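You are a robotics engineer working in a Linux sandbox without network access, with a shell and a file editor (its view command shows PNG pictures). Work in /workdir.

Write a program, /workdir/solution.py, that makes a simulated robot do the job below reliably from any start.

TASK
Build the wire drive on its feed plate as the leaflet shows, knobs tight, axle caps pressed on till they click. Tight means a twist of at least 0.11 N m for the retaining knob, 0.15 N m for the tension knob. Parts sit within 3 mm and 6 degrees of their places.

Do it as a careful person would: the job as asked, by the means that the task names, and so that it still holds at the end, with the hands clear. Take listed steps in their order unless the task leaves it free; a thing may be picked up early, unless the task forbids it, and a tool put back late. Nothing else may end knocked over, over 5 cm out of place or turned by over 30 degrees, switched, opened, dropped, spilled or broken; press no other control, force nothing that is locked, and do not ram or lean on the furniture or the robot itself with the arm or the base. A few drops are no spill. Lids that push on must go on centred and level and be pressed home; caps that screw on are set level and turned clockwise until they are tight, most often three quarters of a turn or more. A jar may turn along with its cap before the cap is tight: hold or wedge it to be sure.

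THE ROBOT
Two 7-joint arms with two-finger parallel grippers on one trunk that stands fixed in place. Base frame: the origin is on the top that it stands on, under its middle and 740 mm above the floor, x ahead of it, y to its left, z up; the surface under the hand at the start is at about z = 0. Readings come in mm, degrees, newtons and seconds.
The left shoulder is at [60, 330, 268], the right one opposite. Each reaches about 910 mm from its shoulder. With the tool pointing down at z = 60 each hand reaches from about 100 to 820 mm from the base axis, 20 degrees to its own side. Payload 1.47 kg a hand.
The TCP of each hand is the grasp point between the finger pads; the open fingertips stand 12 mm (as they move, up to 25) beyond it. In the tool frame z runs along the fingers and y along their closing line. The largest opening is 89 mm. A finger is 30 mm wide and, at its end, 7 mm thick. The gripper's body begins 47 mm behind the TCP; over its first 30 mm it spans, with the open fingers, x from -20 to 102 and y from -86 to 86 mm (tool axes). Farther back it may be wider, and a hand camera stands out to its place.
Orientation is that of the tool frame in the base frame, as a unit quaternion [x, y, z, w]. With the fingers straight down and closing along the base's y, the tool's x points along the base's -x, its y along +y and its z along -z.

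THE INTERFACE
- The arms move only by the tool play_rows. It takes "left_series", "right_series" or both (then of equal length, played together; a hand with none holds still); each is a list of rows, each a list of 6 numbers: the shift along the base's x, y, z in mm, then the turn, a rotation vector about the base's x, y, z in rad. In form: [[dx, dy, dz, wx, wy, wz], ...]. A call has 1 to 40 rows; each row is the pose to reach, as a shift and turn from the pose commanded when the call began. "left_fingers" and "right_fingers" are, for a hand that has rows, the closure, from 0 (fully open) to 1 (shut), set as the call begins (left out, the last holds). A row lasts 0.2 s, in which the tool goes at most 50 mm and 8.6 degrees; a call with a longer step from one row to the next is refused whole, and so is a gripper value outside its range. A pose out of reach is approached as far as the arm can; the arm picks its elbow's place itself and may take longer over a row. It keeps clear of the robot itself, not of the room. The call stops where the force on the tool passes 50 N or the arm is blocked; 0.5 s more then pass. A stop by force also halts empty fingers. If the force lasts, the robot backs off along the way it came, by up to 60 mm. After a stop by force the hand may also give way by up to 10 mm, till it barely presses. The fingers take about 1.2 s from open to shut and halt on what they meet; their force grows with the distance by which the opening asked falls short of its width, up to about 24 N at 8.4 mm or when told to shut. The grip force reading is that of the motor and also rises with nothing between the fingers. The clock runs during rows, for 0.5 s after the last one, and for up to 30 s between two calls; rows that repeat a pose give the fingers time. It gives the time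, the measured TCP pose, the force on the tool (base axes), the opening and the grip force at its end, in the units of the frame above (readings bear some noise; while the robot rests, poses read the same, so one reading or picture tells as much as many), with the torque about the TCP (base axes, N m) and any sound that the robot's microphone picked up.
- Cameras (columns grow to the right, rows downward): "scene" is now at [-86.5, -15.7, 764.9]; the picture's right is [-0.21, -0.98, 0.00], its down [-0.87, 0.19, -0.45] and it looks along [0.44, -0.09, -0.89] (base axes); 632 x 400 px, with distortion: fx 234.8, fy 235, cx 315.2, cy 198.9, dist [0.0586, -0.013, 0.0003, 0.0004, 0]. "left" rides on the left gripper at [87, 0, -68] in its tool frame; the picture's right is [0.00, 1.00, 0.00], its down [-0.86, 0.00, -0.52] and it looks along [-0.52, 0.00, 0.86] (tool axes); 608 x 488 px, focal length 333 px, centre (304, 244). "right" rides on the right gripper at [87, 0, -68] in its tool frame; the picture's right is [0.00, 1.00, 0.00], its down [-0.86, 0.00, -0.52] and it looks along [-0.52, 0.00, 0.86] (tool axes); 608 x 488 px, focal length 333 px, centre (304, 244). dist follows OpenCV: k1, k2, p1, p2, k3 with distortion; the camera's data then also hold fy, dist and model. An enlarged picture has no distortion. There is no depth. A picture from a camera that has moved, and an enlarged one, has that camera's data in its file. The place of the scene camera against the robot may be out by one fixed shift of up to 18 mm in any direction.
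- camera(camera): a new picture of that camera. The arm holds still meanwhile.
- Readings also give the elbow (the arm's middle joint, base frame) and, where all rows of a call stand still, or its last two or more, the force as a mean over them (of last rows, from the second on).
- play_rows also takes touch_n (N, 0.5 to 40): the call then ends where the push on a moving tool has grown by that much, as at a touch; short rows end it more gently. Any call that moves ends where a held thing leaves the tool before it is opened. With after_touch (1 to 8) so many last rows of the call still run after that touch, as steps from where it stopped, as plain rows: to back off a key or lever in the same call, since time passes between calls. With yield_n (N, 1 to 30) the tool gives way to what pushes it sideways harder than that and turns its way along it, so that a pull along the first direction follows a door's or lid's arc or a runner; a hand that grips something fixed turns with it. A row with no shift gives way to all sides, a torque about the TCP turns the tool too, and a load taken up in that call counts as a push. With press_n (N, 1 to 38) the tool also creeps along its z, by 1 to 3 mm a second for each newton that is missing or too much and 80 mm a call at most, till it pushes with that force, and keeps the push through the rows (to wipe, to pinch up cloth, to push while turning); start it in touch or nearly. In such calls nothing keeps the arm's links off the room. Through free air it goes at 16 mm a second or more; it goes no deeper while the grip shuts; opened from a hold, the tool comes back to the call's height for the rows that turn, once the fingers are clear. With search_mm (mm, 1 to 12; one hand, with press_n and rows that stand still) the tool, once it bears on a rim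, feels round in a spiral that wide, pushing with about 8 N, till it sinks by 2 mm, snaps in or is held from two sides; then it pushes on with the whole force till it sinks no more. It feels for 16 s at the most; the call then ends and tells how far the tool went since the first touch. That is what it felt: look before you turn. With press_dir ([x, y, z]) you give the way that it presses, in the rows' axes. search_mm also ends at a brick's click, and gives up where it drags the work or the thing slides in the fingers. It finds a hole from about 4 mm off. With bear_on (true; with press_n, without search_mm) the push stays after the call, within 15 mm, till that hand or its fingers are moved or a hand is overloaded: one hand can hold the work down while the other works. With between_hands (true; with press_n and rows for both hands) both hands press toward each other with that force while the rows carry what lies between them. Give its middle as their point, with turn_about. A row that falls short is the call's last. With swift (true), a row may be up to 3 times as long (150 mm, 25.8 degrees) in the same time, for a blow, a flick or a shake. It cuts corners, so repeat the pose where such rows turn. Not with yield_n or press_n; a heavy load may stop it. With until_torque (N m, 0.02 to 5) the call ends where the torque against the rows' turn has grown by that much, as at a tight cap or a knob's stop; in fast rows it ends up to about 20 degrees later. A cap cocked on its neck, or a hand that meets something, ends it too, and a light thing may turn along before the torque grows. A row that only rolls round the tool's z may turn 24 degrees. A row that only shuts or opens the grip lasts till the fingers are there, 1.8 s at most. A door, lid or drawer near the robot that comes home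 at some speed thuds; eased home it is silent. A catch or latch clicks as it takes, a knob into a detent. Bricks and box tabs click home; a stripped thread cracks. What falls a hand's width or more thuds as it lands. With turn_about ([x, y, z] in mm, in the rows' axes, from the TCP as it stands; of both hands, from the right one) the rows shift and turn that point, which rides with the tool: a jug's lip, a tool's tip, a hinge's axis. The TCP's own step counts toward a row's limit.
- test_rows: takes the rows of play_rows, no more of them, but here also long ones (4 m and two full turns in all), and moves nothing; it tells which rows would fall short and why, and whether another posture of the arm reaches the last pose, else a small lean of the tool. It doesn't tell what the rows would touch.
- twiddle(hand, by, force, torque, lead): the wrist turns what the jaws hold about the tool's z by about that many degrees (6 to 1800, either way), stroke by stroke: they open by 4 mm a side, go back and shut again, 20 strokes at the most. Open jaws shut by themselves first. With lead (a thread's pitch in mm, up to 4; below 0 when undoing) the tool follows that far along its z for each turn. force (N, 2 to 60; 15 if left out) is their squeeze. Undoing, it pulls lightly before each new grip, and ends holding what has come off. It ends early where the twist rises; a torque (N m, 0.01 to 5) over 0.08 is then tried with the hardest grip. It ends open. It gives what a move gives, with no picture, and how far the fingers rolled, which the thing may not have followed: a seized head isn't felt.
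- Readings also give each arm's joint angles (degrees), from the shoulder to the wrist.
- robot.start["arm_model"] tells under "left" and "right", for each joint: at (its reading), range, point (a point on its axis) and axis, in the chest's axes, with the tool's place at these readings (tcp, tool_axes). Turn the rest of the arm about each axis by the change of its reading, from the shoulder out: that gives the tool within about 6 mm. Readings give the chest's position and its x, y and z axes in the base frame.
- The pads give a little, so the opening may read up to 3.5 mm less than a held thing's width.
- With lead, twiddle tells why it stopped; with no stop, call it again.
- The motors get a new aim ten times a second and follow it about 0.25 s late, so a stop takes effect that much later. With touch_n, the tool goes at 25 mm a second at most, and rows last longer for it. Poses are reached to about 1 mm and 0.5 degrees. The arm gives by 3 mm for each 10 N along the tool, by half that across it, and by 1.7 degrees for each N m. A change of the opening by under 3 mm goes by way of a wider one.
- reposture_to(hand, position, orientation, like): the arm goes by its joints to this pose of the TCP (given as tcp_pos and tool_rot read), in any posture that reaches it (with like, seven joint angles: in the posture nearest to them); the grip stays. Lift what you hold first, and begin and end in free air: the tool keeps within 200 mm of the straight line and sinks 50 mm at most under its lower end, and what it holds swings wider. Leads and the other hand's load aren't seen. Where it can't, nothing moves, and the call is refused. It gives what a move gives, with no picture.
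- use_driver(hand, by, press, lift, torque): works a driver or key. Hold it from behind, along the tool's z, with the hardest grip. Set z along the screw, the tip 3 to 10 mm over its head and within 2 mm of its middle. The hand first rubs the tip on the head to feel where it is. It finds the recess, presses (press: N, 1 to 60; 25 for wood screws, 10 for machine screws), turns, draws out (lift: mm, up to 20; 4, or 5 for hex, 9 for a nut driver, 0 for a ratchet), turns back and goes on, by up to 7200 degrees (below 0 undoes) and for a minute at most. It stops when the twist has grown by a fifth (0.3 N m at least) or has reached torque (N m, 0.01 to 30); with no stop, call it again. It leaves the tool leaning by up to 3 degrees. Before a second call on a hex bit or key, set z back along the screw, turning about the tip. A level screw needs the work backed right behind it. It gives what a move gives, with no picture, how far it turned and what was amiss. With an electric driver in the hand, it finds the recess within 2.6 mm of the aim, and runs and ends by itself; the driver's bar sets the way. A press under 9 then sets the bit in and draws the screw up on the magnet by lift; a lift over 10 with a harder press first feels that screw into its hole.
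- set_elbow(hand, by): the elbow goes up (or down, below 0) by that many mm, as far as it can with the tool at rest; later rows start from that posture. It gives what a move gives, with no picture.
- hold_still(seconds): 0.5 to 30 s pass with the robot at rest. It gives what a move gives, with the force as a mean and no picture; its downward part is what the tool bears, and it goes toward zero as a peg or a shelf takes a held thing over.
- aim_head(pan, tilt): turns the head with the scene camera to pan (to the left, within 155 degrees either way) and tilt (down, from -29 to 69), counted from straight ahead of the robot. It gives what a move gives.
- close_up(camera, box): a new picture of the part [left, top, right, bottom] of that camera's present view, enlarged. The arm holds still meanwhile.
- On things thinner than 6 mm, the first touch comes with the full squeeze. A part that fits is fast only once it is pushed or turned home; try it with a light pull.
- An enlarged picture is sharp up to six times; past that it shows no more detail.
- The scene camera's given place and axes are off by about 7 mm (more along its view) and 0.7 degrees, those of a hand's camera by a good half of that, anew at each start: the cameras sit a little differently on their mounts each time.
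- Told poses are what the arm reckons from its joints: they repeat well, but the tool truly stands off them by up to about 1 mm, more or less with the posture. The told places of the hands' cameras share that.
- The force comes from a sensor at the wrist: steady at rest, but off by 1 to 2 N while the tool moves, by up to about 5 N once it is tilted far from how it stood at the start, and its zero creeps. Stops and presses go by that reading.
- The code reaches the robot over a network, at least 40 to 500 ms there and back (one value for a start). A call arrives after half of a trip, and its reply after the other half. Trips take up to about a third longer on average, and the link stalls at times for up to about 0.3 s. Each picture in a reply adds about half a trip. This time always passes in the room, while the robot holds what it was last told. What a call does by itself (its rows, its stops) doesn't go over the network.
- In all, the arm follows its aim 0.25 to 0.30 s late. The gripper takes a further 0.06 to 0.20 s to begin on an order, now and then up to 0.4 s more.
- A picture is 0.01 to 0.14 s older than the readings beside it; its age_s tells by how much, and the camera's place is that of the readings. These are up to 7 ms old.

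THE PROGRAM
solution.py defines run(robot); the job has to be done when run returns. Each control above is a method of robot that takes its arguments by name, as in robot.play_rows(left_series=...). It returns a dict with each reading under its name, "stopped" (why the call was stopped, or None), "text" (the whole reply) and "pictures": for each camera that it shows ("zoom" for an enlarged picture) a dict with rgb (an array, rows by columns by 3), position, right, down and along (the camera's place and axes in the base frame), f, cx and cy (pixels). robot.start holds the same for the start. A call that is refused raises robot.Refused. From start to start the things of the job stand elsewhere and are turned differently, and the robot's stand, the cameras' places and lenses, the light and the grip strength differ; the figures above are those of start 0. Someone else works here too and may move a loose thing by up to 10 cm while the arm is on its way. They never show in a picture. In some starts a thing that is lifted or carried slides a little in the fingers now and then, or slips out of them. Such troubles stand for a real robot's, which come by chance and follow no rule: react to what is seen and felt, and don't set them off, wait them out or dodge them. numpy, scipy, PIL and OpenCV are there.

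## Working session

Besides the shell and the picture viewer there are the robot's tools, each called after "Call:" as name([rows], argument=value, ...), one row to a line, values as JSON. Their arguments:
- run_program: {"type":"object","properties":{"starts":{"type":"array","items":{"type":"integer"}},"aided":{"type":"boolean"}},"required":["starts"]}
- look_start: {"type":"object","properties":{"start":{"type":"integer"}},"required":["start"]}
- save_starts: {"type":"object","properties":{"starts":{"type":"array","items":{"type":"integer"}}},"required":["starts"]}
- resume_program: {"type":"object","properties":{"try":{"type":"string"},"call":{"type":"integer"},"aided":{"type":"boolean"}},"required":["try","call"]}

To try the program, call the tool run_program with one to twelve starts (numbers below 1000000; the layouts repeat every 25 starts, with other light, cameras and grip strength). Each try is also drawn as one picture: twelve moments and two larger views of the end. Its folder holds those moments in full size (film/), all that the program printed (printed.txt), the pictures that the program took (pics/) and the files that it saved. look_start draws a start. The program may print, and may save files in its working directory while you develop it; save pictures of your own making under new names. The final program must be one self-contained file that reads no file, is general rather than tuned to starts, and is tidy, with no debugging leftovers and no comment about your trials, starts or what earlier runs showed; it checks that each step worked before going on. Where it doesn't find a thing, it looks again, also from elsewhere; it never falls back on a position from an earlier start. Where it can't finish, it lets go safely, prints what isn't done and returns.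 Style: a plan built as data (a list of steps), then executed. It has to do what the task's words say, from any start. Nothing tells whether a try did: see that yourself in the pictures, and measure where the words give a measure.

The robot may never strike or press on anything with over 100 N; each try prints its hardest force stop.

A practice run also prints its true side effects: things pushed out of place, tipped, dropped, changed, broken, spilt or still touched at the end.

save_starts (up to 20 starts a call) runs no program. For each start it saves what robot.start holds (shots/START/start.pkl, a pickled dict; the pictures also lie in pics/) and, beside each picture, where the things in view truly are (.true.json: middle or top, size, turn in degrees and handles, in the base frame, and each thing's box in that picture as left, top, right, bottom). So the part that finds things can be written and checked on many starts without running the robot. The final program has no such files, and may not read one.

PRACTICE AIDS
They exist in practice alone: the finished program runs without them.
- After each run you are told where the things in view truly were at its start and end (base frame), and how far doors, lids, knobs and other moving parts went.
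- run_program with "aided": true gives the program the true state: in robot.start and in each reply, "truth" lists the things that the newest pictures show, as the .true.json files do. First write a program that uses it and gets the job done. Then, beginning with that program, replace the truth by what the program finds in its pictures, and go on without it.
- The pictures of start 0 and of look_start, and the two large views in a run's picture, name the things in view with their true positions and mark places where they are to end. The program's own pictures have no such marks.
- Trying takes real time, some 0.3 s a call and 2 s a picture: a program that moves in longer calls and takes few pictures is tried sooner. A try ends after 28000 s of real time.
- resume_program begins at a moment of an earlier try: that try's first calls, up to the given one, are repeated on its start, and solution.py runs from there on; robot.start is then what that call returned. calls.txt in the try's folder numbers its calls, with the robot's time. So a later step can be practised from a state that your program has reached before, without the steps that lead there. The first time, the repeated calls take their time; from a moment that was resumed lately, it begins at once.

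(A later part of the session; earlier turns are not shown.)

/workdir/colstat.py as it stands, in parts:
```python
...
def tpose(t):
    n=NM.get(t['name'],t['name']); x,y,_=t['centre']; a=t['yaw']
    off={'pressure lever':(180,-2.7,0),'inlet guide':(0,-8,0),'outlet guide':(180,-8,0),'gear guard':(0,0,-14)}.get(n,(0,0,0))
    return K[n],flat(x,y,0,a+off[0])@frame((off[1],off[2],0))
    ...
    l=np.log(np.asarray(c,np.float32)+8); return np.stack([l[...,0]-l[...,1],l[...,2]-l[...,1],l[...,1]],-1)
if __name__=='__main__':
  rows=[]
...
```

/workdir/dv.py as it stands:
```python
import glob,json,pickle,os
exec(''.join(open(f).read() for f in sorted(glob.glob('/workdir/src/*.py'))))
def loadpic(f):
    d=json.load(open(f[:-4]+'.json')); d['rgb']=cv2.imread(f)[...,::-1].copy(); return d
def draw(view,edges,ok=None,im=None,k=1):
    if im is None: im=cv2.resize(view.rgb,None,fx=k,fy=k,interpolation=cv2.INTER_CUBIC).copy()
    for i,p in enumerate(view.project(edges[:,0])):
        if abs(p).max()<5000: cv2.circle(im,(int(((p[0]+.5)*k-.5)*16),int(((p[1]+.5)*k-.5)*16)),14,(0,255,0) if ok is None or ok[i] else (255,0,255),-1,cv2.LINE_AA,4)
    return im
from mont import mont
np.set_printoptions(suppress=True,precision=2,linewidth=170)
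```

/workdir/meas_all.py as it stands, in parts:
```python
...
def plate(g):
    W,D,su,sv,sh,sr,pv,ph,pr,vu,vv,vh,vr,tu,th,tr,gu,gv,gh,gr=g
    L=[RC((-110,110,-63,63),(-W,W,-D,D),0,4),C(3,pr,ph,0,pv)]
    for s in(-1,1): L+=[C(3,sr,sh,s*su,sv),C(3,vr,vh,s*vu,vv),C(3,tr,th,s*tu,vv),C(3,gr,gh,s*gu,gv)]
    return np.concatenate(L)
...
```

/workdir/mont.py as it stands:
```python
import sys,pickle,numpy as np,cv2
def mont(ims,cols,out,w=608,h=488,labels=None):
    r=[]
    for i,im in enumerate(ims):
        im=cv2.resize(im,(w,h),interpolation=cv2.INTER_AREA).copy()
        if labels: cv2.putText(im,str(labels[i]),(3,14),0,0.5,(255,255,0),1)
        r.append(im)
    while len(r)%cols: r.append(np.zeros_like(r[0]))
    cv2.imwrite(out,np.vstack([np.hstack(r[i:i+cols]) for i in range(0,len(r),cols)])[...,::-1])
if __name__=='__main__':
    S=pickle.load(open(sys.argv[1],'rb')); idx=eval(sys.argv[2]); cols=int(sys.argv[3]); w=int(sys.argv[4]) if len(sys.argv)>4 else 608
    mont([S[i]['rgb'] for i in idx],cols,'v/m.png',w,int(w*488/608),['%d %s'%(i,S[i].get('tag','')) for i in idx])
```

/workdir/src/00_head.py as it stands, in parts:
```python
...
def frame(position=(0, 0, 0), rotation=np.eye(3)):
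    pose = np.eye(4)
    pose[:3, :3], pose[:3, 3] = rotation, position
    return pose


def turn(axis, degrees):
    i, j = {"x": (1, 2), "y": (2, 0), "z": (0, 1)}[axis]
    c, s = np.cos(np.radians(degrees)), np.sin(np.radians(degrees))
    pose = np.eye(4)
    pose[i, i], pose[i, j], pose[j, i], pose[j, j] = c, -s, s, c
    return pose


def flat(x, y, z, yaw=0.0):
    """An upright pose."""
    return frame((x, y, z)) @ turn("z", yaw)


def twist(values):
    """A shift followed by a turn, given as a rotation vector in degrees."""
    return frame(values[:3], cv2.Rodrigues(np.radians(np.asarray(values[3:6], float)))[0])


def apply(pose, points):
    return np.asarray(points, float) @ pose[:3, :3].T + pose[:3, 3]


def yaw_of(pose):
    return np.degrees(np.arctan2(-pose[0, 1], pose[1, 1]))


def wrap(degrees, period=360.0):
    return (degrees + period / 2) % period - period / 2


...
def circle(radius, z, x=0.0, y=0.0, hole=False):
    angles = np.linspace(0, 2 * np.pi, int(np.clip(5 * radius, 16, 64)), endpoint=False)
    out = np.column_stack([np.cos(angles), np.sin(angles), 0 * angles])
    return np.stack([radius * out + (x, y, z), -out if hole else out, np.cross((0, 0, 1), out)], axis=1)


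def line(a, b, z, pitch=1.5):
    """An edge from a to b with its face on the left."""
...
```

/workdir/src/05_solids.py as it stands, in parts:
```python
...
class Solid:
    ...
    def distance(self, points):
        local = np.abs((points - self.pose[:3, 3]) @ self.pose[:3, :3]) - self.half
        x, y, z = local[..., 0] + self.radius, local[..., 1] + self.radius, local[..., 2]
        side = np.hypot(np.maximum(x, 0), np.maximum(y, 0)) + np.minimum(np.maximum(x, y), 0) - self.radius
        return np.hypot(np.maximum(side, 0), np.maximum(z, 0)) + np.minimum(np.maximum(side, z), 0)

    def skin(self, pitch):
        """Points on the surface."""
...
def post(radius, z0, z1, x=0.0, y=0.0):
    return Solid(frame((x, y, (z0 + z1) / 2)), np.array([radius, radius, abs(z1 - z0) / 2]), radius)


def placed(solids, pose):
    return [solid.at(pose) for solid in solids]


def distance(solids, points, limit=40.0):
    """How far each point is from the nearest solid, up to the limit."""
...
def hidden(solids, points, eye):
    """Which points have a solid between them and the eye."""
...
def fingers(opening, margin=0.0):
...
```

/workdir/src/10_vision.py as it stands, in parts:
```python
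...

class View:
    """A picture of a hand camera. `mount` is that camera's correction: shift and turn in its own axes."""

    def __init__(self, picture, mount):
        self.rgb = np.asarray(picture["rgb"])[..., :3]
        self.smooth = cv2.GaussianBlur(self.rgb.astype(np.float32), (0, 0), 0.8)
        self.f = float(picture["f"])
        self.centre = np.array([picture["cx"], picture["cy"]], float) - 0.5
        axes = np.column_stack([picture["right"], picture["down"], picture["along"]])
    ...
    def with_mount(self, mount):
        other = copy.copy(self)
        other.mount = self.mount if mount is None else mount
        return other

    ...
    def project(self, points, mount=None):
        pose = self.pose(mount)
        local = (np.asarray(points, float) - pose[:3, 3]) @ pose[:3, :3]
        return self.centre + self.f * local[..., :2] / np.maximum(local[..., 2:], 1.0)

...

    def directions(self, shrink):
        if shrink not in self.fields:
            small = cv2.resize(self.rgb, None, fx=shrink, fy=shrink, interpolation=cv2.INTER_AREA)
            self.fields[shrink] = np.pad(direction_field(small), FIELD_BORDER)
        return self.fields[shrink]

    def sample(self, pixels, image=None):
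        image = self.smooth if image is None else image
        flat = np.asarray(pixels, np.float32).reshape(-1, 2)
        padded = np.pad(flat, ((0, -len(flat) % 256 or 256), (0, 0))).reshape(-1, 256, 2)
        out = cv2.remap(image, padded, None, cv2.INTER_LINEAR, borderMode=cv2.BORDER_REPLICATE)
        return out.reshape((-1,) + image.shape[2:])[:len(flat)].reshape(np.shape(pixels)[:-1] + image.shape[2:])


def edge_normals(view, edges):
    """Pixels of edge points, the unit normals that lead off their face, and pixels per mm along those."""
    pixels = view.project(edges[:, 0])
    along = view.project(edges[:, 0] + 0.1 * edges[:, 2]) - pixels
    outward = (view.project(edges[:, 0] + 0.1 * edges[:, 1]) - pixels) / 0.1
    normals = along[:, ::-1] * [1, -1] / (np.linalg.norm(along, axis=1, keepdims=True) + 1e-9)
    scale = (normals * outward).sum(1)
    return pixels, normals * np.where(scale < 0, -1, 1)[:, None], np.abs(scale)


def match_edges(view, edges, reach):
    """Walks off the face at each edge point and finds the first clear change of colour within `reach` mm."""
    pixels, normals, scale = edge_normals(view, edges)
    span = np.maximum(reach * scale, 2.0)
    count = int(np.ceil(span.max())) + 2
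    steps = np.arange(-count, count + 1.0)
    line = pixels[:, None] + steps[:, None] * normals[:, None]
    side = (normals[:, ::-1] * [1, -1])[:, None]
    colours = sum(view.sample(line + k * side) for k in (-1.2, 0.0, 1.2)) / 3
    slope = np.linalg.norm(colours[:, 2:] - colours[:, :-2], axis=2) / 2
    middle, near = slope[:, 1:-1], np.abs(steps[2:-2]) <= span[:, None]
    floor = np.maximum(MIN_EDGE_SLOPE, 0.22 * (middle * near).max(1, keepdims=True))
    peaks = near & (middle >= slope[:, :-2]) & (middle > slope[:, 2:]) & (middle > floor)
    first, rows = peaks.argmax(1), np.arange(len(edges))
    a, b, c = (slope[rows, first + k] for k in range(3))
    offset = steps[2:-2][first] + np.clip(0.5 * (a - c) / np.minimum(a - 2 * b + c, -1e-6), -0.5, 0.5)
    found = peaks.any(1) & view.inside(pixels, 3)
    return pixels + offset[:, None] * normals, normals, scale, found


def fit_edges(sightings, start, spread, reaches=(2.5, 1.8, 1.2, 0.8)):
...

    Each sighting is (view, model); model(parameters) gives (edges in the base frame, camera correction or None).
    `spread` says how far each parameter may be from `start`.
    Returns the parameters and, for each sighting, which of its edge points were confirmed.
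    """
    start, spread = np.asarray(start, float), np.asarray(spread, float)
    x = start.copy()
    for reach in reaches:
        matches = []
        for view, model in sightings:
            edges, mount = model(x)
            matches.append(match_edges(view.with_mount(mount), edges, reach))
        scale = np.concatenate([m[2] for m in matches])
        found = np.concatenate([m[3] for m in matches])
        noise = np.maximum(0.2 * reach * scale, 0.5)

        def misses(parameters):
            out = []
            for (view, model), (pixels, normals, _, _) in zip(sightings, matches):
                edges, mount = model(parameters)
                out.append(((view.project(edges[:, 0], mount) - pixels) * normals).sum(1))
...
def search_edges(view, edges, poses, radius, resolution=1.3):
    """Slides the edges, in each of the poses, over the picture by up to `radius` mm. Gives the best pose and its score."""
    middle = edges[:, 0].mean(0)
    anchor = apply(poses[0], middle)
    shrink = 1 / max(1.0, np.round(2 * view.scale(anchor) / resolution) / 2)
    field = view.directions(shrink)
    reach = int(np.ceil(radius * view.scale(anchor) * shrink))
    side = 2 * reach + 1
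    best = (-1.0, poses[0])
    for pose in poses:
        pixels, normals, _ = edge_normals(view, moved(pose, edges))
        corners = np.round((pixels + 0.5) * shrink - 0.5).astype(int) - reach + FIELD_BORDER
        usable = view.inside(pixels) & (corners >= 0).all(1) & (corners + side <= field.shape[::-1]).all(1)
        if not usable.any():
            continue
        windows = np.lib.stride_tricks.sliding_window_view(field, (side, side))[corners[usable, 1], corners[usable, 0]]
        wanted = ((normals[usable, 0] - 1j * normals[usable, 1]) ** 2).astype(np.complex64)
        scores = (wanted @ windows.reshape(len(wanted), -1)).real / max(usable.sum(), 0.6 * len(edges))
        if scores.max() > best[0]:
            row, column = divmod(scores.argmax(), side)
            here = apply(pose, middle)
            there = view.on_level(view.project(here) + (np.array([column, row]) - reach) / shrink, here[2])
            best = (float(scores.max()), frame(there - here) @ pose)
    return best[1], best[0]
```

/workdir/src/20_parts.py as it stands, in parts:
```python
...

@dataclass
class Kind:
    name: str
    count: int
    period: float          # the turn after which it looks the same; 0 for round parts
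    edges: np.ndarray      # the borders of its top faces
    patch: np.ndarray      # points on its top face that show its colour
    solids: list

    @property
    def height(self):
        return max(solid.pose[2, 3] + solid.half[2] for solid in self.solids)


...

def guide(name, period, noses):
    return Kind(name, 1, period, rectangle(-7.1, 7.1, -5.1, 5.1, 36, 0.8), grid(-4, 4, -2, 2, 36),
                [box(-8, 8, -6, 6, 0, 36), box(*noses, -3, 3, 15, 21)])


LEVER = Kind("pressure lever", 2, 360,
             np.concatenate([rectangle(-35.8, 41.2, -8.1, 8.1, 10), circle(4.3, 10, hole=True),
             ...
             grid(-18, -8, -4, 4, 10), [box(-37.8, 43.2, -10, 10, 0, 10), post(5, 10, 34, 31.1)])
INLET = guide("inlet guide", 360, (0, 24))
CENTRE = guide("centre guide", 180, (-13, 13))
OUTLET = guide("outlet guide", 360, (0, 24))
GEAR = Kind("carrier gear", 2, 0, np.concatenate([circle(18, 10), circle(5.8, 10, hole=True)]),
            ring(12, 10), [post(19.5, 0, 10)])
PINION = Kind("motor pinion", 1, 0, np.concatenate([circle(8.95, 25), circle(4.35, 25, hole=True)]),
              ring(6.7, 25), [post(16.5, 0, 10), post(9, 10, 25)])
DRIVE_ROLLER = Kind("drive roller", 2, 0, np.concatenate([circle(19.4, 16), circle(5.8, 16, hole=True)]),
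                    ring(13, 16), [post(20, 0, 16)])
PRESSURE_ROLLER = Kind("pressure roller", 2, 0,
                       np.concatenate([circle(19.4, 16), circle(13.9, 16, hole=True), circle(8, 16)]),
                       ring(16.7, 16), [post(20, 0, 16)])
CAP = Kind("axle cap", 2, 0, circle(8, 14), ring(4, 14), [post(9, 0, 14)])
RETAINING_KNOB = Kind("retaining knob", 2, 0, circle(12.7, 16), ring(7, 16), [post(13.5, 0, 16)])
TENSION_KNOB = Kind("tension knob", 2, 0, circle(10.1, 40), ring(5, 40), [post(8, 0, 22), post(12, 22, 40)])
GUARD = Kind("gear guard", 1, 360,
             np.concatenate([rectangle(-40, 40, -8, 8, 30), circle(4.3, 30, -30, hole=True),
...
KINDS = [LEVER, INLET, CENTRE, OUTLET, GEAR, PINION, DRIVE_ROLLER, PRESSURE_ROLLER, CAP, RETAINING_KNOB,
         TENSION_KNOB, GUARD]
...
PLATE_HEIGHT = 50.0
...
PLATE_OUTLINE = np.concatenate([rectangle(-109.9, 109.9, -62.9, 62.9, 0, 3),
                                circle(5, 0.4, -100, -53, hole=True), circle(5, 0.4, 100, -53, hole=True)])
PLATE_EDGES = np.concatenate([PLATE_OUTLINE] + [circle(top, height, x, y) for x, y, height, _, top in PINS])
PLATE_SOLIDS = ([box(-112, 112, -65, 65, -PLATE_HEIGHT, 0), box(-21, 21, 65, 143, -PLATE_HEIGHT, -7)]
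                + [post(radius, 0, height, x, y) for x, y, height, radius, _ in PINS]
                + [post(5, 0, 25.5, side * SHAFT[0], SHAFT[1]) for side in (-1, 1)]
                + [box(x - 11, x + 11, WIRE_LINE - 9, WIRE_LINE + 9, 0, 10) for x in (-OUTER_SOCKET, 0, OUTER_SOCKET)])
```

View /workdir/v/m.png

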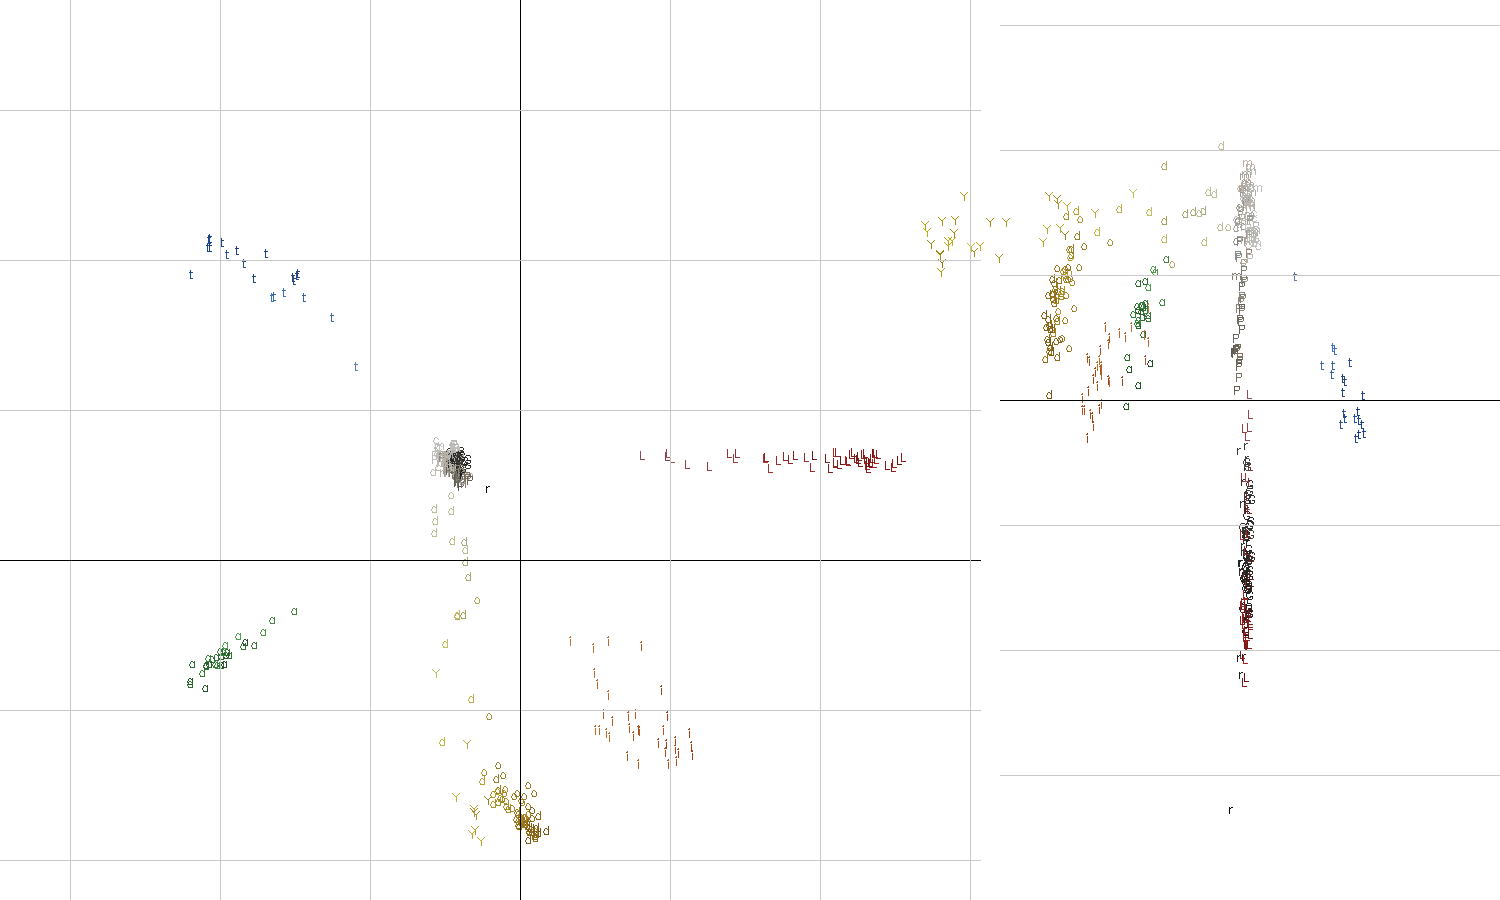

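```bash
cd /workdir
cat > meas3.py <<'EOF'
from dv import *
from scipy.optimize import least_squares
m=np.array([3.52,-.94,-7.44,.25,-.04,.04])
v=View(loadpic('runs/004_start0/pics/002_left.png'),m)
uv=np.array([(138,111),(544,10),(565,341),(181,354)])
def pts(x):
    return apply(flat(x[0],x[1],1,x[2])@turn('x',x[3]),[(x[4]/2,0,0),(-x[4]/2,0,0),(-x[4]/2,x[5],0),(x[4]/2,x[5],0)])
r=least_squares(lambda x:(v.project(pts(x))-uv).ravel(),[530,20,-90,60,340,290]);print(r.x,r.fun,pts(r.x))
v=View(loadpic('runs/007_start0/pics/'+sorted(f for f in os.listdir('runs/007_start0/pics') if f.endswith('left.png'))[7]),m)
a=draw(v,np.stack([np.linspace(p,q,60) for p,q in zip(pts(r.x),np.roll(pts(r.x),1,0))]).reshape(-1,1,3))
ims=[a]
for f in ('runs/009_start1/pics/014_left.png','runs/009_start1/pics/027_right.png','runs/009_start4/pics/000_scene.png'):
    w=View(loadpic(f),np.zeros(6))
    e=np.concatenate([circle(63,5,60,330),circle(63,5,60,-330),circle(47,100,60,330),circle(47,100,60,-330),circle(50,0),circle(50,50),circle(30,150),circle(30,300)])
    ims.append(draw(w,e))
mont(ims,2,'v/m.png')
EOF
python3 meas3.py
```

```text
[524.86   5.21 -86.49  59.69 425.68 304.33] [-0.43 -0.26 -0.28  0.26  0.37 -0.01  0.37 -0.09] [[ 537.89 -207.23    1.  ]
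 [ 511.83  217.65    1.  ]
 [ 665.12  227.05  263.73]
 [ 691.18 -197.83  263.73]]
```

View /workdir/v/m.png

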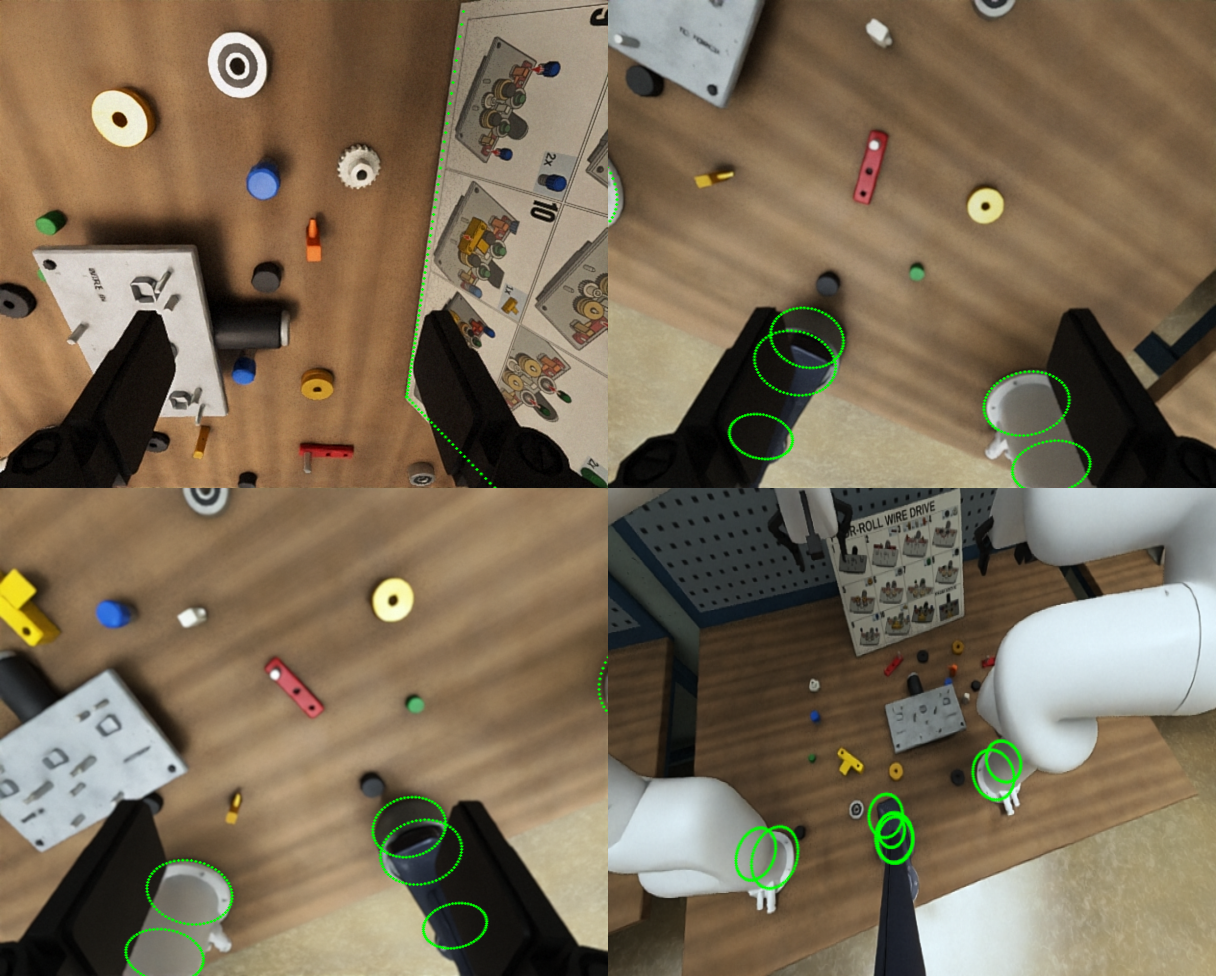

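```bash
cd /workdir
python3 - <<'EOF'
s=open('/workdir/src/20_parts.py').read()
s=s.replace('''    count: int
''','''    count: int
    colour: int
''')
s=s.replace('def guide(name, period, noses):\n    return Kind(name, 1, period,','def guide(name, colour, period, noses):\n    return Kind(name, 1, colour, period,')
for a,b in [('"pressure lever", 2,','"pressure lever", 2, RED,'),('"inlet guide",','"inlet guide", ORANGE,'),('"centre guide",','"centre guide", LIGHT,'),('"outlet guide",','"outlet guide", YELLOW,'),('"carrier gear", 2,','"carrier gear", 2, DARK,'),('"motor pinion", 1,','"motor pinion", 1, LIGHT,'),('"drive roller", 2,','"drive roller", 2, YELLOW,'),('"pressure roller", 2,','"pressure roller", 2, LIGHT,'),('"axle cap", 2,','"axle cap", 2, GREEN,'),('"retaining knob", 2,','"retaining knob", 2, DARK,'),('"tension knob", 2,','"tension knob", 2, BLUE,'),('"gear guard", 1,','"gear guard", 1, YELLOW,')]:
    assert a in s; s=s.replace(a,b)
s=s.replace('@dataclass\nclass Kind','@dataclass(eq=False)\nclass Kind')
s+='''

# The leaflet's frame lies in the middle of its foot, with y leading away behind it.
LEAFLET_HALF_WIDTH = 213.0
LEAFLET_SOLIDS = [box(-LEAFLET_HALF_WIDTH, LEAFLET_HALF_WIDTH, 0, 305, -8, 0).at(turn("x", 60)),
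                  box(-LEAFLET_HALF_WIDTH, LEAFLET_HALF_WIDTH, 40, 170, 0, 70)]
SHOULDERS = {"left": np.array([60.0, 330.0]), "right": np.array([60.0, -330.0])}
ROBOT_SOLIDS = ([post(radius, 0, top, *place) for place in SHOULDERS.values() for radius, top in ((64, 12), (50, 330))]
                + [post(51, 0, 60), box(-90, 35, -28, 28, 0, 330)])
'''
open('/workdir/src/20_parts.py','w').write(s)

s=open('/workdir/src/10_vision.py').read()
a=s.index('class View:');b=s.index('    def directions(')
s=s[:a]+'''OTHER, WOOD, RED, ORANGE, YELLOW, GREEN, BLUE, LIGHT, DARK = range(9)


@dataclass
class Camera:
    """What has been learnt about a hand camera."""
    mount: np.ndarray = field(default_factory=lambda: np.zeros(6))    # its correction: shift and turn in its own axes
    wood: np.ndarray = field(default_factory=lambda: np.array([0.28, -0.37, 4.75]))    # the bench's log colour in it


def classify(image, camera):
    """Names each pixel's colour, judged against the wood of the bench."""
    red, green, blue = cv2.split(np.log(image + 8))
    tint = np.dstack([red - green, blue - green, green])
    woody = (np.abs(tint - (0.3, -0.39, 4.8)) < (0.15, 0.17, 0.8)).all(2)
    if woody.mean() > 0.08:
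        camera.wood = np.median(tint[woody][::7], axis=0)
    a, b, light = cv2.split((tint - camera.wood - (-0.23, 0.31, 0)).astype(np.float32))
    strength, hue = np.hypot(a, b), np.degrees(np.arctan2(b, a))
    tests = {WOOD: np.hypot(a - 0.23, b + 0.31) < 0.14,
             RED: (np.abs(hue) < 22) & (strength > 0.4),
             ORANGE: (hue > -66) & (hue <= -22) & (strength > 0.64),
             YELLOW: (hue > -112) & (hue <= -66) & ((strength > 0.64) | ((strength > 0.2) & (light > 0.2) & (hue < -74))),
             GREEN: (hue > -175) & (hue <= -112) & (strength > 0.3),
             BLUE: (hue > 100) & (hue < 170) & (strength > 0.28),
             LIGHT: (strength < 0.2) & (light >= -0.05),
             DARK: (strength < 0.2) & (light < -0.05)}
    return np.select(list(tests.values()), list(tests), OTHER).astype(np.uint8)


class View:
    """A picture from a hand camera, with the fingers that stand in it."""

    def __init__(self, picture, camera, opening=FULL_OPENING):
        self.rgb = np.ascontiguousarray(np.asarray(picture["rgb"])[..., :3])
        self.smooth = cv2.GaussianBlur(self.rgb.astype(np.float32), (0, 0), 0.8)
        self.colours = classify(self.smooth, camera)
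        self.f = float(picture["f"])
        self.centre = np.array([picture["cx"], picture["cy"]], float) - 0.5
        axes = np.column_stack([picture["right"], picture["down"], picture["along"]])
        self.told = frame(picture["position"], Rotation.from_matrix(axes).as_matrix())
        self.tool = self.told @ np.linalg.inv(CAMERA_IN_TOOL)
        self.fingers = placed(fingers(opening, 1.0), self.tool)
        self.camera = camera
        self.fields = {}

    def pose(self, mount=None):
        return self.told @ twist(self.camera.mount if mount is None else mount)

    @property
    def eye(self):
        return self.pose()[:3, 3]

    def project(self, points, mount=None):
        pose = self.pose(mount)
        local = (np.asarray(points, float) - pose[:3, 3]) @ pose[:3, :3]
        return self.centre + self.f * local[..., :2] / np.maximum(local[..., 2:], 1.0)

    def on_level(self, pixels, z):
        """Where the rays through these pixels meet the height z."""
        pose = self.pose()
        rays = (np.asarray(pixels, float) - self.centre) / self.f @ pose[:3, :2].T + pose[:3, 2]
        return pose[:3, 3] + rays * ((z - pose[2, 3]) / np.minimum(rays[..., 2:], -1e-3))

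    def scale(self, point):
        """Pixels per mm at this point."""
        pose = self.pose()
        return self.f / max((np.asarray(point) - pose[:3, 3]) @ pose[:3, 2], 1.0)

    def inside(self, pixels, margin=0.0):
        size = np.array(self.rgb.shape[1::-1]) - 1
        return ((pixels >= margin) & (pixels <= size - margin)).all(-1)

    def sees(self, points, solids=()):
        return self.inside(self.project(points), 3) & ~hidden(self.fingers + list(solids), points, self.eye)

    def colour_at(self, points):
        pixels = np.round(self.project(points)).astype(int)
        inside = self.inside(pixels)
        pixels[~inside] = 0
        return np.where(inside, self.colours[pixels[..., 1], pixels[..., 0]], OTHER)

    def silhouette(self, solids):
        mask, pose = np.zeros(self.colours.shape, np.uint8), self.pose()
        for solid in solids:
            points = solid.skin(solid.radius / 2 if solid.radius else 60.0)
            points = points[(points - pose[:3, 3]) @ pose[:3, 2] > 8]
            if len(points) > 2:
                hull = cv2.convexHull(np.round(self.project(points) * 4).astype(np.int32))
                cv2.fillConvexPoly(mask, hull, 1, shift=2)
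        return mask > 0

'''+s[b:]
s=s.replace('''def edge_normals(view, edges):''','''def edge_normals(view, edges, mount=None):''')
s=s.replace('''    pixels = view.project(edges[:, 0])
    along = view.project(edges[:, 0] + 0.1 * edges[:, 2]) - pixels
    outward = (view.project(edges[:, 0] + 0.1 * edges[:, 1]) - pixels) / 0.1
''','''    pixels, outward, along = view.project([edges[:, 0] + step for step in (0, 0.1 * edges[:, 1], 0.1 * edges[:, 2])], mount)
    outward, along = (outward - pixels) / 0.1, along - pixels
''')
s=s.replace('def match_edges(view, edges, reach):','def match_edges(view, edges, mount, reach):').replace('''    pixels, normals, scale = edge_normals(view, edges)
    span''','''    pixels, normals, scale = edge_normals(view, edges, mount)
    span''')
s=s.replace('''        matches = []
        for view, model in sightings:
            edges, mount = model(x)
            matches.append(match_edges(view.with_mount(mount), edges, reach))
''','''        matches = [match_edges(view, *model(x), reach) for view, model in sightings]
''')
s=s.replace("reach = int(np.ceil(radius * view.scale(anchor) * shrink))","reach = min(int(np.ceil(radius * view.scale(anchor) * shrink)), FIELD_BORDER)")
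open('/workdir/src/10_vision.py','w').write(s)
EOF
cat > src/30_find.py <<'EOF'


# ---------------------------------------------------------------- finding things

@dataclass(eq=False)
class Part:
    kind: Kind
    pose: np.ndarray
    score: float = 0.0

    @property
    def solids(self):
        return placed(self.kind.solids, self.pose)

    @property
    def place(self):
        return self.pose[:3, 3]


def blobs(view, mask, z, smallest, largest):
    """The middle, at height z, and the radius of each patch of the mask whose area in mm2 is in this range."""
    count, _, stats, middles = cv2.connectedComponentsWithStats(mask.astype(np.uint8))
    for index in range(1, count):
        middle = view.on_level(middles[index], z)
        scale = view.scale(middle)
        if smallest < stats[index, cv2.CC_STAT_AREA] / scale ** 2 < largest and scale > 0.45:
            yield middle, max(stats[index, 2:4]) / scale / 2


def find_plate(views):
    """The plate's pose from its outline and its two screws, or None."""
    best = (None, 0.5)
    for view in views:
        grey = np.isin(view.colours, (LIGHT, DARK)) & ~view.silhouette(view.fingers + ROBOT_SOLIDS)
        grey = cv2.morphologyEx(grey.astype(np.uint8), cv2.MORPH_OPEN, np.ones((9, 9)))
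        for middle, _ in blobs(view, grey, PLATE_HEIGHT, 9000, 45000):
            pose, _ = search_edges(view, PLATE_OUTLINE, [flat(*middle, yaw) for yaw in range(-180, 0, 3)], 45, 0.5)
            for flip in (0, 180):
                start = pose @ turn("z", flip)
                for span, radius in ((4, 12), (1, 4)):
                    turns = [start @ turn("z", a) for a in np.linspace(-span, span, 7)]
                    start, score = search_edges(view, PLATE_EDGES, turns, radius)
                screws = apply(start, [(-100, -53, 2), (100, -53, 2)])
                score += 0.1 * (view.colour_at(screws) == DARK)[view.sees(screws)].sum()
                if score > best[1]:
                    best = (start, score)
    return best[0]


class Bench:
    """A map of where bare wood has been seen."""
    CELL, ORIGIN, SHAPE = 4.0, np.array([-100.0, -1000.0]), (250, 500)

    def __init__(self):
        self.cells = np.stack(np.meshgrid(*map(np.arange, self.SHAPE), indexing="ij"), -1) * self.CELL + self.ORIGIN
        self.wood = np.zeros(self.SHAPE, bool)

    def add(self, view):
        bare = cv2.erode((view.colours == WOOD).astype(np.uint8), np.ones((3, 3))).astype(np.float32)
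        pixels = view.project(np.dstack([self.cells, np.zeros(self.SHAPE)]))
        self.wood |= view.inside(pixels) & (view.sample(pixels, bare) > 0.5)

    def bare(self, points):
        index = np.clip(np.round((points[..., :2] - self.ORIGIN) / self.CELL).astype(int), 0, np.array(self.SHAPE) - 1)
        return self.wood[index[..., 0], index[..., 1]]

    def find_leaflet(self, plate):
        """The leaflet's foot: a straight border of the wood, somewhere behind the plate."""
        along = np.linspace(-1, 1, 22) * (LEAFLET_HALF_WIDTH - 8)
        covered = [(x, y, 0) for x in along for y in (5, 15)]
        free = ([(x, y, 0) for x in along for y in (-5, -15)]
                + [(side * (LEAFLET_HALF_WIDTH + x), 6, 0) for side in (-1, 1) for x in (8, 16, 24, 32)])
        places = apply(plate, [(x, y, 0) for x in range(-200, 201, 5) for y in range(150, 451, 3)])[:, :2]
        best = (-np.inf, None)
        for yaw in yaw_of(plate) + np.arange(-30, 30.1, 1.0):
            front, back = (self.bare(places[:, None] + apply(turn("z", yaw), p)[:, :2]).sum(1) for p in (free, covered))
            index = (front - back).argmax()
            best = max(best, (front[index] - back[index], flat(*places[index], 0, yaw)), key=lambda pair: pair[0])
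        return best[1] if best[0] > 0.4 * len(free) else None


def turnings(kind, pose, step=5.0):
    """The part's poses at all distinct turns about the middle of its top."""
    middle = frame(kind.edges[:, 0].mean(0) * (1, 1, 0))
    period = 180 if kind in (INLET, OUTLET) else kind.period
    return [pose @ middle @ turn("z", yaw) @ np.linalg.inv(middle) for yaw in np.arange(0, max(period, 1), step)]


def colour_share(view, kind, pose, solids=()):
    """How much of the part's visible top has the colour that it should have; glare makes any colour paler."""
    points = apply(pose, kind.patch)
    colours = view.colour_at(points)[view.sees(points, solids)]
    pale = {YELLOW: 0.6, DARK: 0.5}.get(kind.colour, 0.0) * (colours == LIGHT)
    shaded = (0.9 if kind is PRESSURE_ROLLER else 0.0) * (colours == DARK)
    return float(np.mean((colours == kind.colour) + pale + shaded)) if len(colours) else 0.0


def nose_evidence(view, part, solids=()):
    """Above 0 where a guide's nose shows on the side on which its pose has it, below 0 for the other side."""
    total = 0.0
    for side in (1, -1):
        points = apply(part.pose, [(side * x, 0, 19) for x in range(11, 23)])
        seen = view.sees(points, list(solids) + [box(-10, 10, -8, 8, 0, 38).at(part.pose)])
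        total += side * (np.isin(view.colour_at(points), (ORANGE, YELLOW))[seen] - 0.4).sum()
    return total


def rate(view, part, solids, radius, turns=(0,)):
    """The part's best pose nearby in this view with its score, or None where too little of it is in view."""
    kind = part.kind
    seen = view.sees(apply(part.pose, kind.edges[:, 0]), solids)
    if seen.mean() < 0.45 or view.scale(part.place) < 0.55:
        return None
    pose, score = search_edges(view, kind.edges[seen], [part.pose @ turn("z", a) for a in turns], radius)
    return Part(kind, pose, score * colour_share(view, kind, pose, solids))


def candidates(view, kinds, solids, level=0.0):
    """Upright parts that patches of colour in this view might be."""
    free = ~view.silhouette(view.fingers + solids)
    for kind in kinds:
        top = kind.edges[:, 0].mean(0)
        size = np.ptp(kind.edges[:, 0, :2], axis=0)
        mask = np.isin(view.colours, (LIGHT, DARK) if kind is PRESSURE_ROLLER else kind.colour) & free
        for middle, radius in blobs(view, mask, level + top[2], 0.2 * size.prod(), 6 * size.prod() + 900):
            start = frame(middle - top)
            pose, score = search_edges(view, kind.edges, turnings(kind, start), max(8.0, radius - size.min() / 4))
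            part = Part(kind, pose, score * colour_share(view, kind, pose, solids))
            if part.score > 0.35:
                yield part


def overlap(a, b):
    return distance(a.solids, np.concatenate([solid.skin(5.0) for solid in b.solids])).min() < -2.5


def find_parts(views, wanted, solids, region):
    """The upright loose parts that these views agree on, at most wanted[kind] of each kind."""
    guesses = []
    found = [part for view in views for part in candidates(view, KINDS, solids) if region(part.place)]
    for part in sorted(found, key=lambda part: -part.score):
        if not any(other.kind is part.kind and np.linalg.norm(other.place - part.place) < 6 for other in guesses):
            guesses.append(part)
    for part in guesses:
        ratings = [rating for view in views if (rating := rate(view, part, solids, 6.0))]
        scores = sorted((rating.score for rating in ratings), reverse=True)
        weight = 1 + 0.1 * np.log(len(part.kind.edges) / 40)
        part.score = weight * sum(scores[:max(2, len(scores) * 2 // 3)]) / (min(len(scores), max(2, len(scores) * 2 // 3)) + 0.15)
        if part.kind in (INLET, OUTLET) and sum(nose_evidence(view, part, solids) for view in views) < 0:
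            part.pose = part.pose @ turn("z", 180)
    parts = []
    for part in sorted(guesses, key=lambda part: -part.score):
        if (part.score > 0.42 and sum(other.kind is part.kind for other in parts) < wanted.get(part.kind, 0)
                and not any(overlap(part, other) for other in parts)):
            parts.append(part)
    return parts
EOF
cat > t_find.py <<'EOF'
import sys,time
from colstat import *
def truth(s):
    T={}
    for c in ['scene','left','right']:
        for t in json.load(open(f'shots/{s%25}/pics/000_{c}.true.json'))['things']: T[(t['name'],tuple(t['centre']))]=t
    return [Part(*tpose(t)) for t in T.values()]
def topmap(views,parts,plate,leaf):
    g=np.stack(np.meshgrid(np.arange(700,-700,-1.5),np.arange(700,0,-1.5)),-1)[...,::-1]; X=np.dstack([g,np.full(g.shape[:2],15.)])
    im=np.zeros(g.shape[:2]+(3,),np.uint8); best=np.zeros(g.shape[:2])
    for v in views:
        uv=v.project(X); w=v.inside(uv)*(v.sample(uv,v.silhouette(placed(fingers(88.8,5),v.tool)).astype(np.float32))<.5)/np.linalg.norm(X-v.eye,axis=-1)
        m=w>best; im[m]=v.sample(uv,v.rgb)[m]; best=np.maximum(best,w)
    P=lambda p:(int((700-p[1])/1.5),int((700-p[0])/1.5))
    for p in parts:
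        for e in apply(p.pose,p.kind.edges[::2,0]): im[P(e)[1]%im.shape[0],P(e)[0]%im.shape[1]]=(0,255,0)
        cv2.putText(im,'%s %.2f'%(p.kind.name[:3],p.score),P(p.place+(15,0,0)),0,.35,(255,255,255))
    for e in apply(plate,PLATE_OUTLINE[:,0]): cv2.circle(im,P(e),1,(255,0,255))
    if leaf is not None: cv2.line(im,P(apply(leaf,(-213,0,0))),P(apply(leaf,(213,0,0))),(255,0,255))
    return im
if __name__=='__main__':
  ims=[]
  for d in sys.argv[1:]:
    s=int(d.split('start')[1]); cams={'left':Camera(),'right':Camera()}
    V=[View(loadpic(f),cams[f[:-4].split('_')[-1]]) for f in sorted(glob.glob(d+'/pics/*t.png')) if '000' not in f]
    t=time.time(); plate=find_plate(V); t1=time.time()
    B=Bench(); [B.add(v) for v in V]; leaf=B.find_leaflet(plate); t2=time.time()
    sol=placed(PLATE_SOLIDS,plate)+ROBOT_SOLIDS+placed(LEAFLET_SOLIDS,leaf)
    inv=np.linalg.inv(plate)
    parts=find_parts(V,{k:k.count+1 for k in KINDS},sol,lambda p:abs(apply(inv,p)[0])<520 and 20<p[0]<700)
    print(s,plate[:3,3],yaw_of(plate).round(1),leaf[:3,3],yaw_of(leaf).round(1),'t',np.diff([t,t1,t2,time.time()]),len(parts))
    T=truth(s)
    for q in T:
        m=[p for p in parts if p.kind is q.kind and np.linalg.norm(p.place-q.place)<15]
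        if not m: print('  MISS',q.kind.name,q.place)
        elif q.kind.period and abs(wrap(yaw_of(m[0].pose)-yaw_of(q.pose),q.kind.period))>12: print('  YAW',q.kind.name,yaw_of(m[0].pose),yaw_of(q.pose))
    for k in KINDS:
        m=[p for p in parts if p.kind is k]
        if len(m)!=k.count: print('  COUNT',k.name,[(p.place[:2].round(),round(p.score,2)) for p in m])
    print('  min',min(p.score for p in parts))
    ims.append(topmap(V,parts,plate,leaf))
  cv2.imwrite('v/m.png',np.vstack(ims[:3])[...,::-1])
EOF
sed -i 's/View(loadpic(f),np.zeros(6))/View(loadpic(f),Camera())/' colstat.py; python3 t_find.py runs/009_start*
```

```text
1 [298.59 285.03  50.  ] -90.3 [590.13 378.34   0.  ] -96.3 t [0.93 1.6  5.11] 22
  COUNT centre guide [(array([370.,  86.]), np.float64(0.86)), (array([ 79., 531.]), np.float64(0.67))]
  COUNT carrier gear [(array([454.,  10.]), np.float64(0.68)), (array([452., 558.]), np.float64(0.64)), (array([528.,  86.]), np.float64(0.6))]
  COUNT retaining knob [(array([211., 269.]), np.float64(0.78)), (array([92., 14.]), np.float64(0.63)), (array([334., 599.]), np.float64(0.48))]
  min 0.4772245848677331
18 [300.06 -10.93  50.  ] -90.0 [588.06  44.07   0.  ] -89.0 t [1.25 1.39 5.39] 21
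  COUNT centre guide [(array([  88., -204.]), np.float64(0.85)), (array([242., 138.]), np.float64(0.51))]
  COUNT retaining knob [(array([ 600., -242.]), np.float64(0.92)), (array([ 287., -374.]), np.float64(0.82)), (array([420.,  38.]), np.float64(0.76))]
  min 0.5115290696457407
4 [ 250.2  -162.14   50.  ] -90.0 [ 541.2  -202.14    0.  ] -87.0 t [1.09 1.46 5.4 ] 22
  COUNT centre guide [(array([ 274., -305.]), np.float64(0.89)), (array([  46., -396.]), np.float64(0.44))]
  COUNT axle cap [(array([255., 202.]), np.float64(0.81)), (array([  60., -482.]), np.float64(0.66)), (array([  78., -476.]), np.float64(0.44))]
  COUNT retaining knob [(array([ 309., -363.]), np.float64(0.77)), (array([ 95., 252.]), np.float64(0.65)), (array([101.,  88.]), np.float64(0.53))]
  min 0.44171753783969403
```

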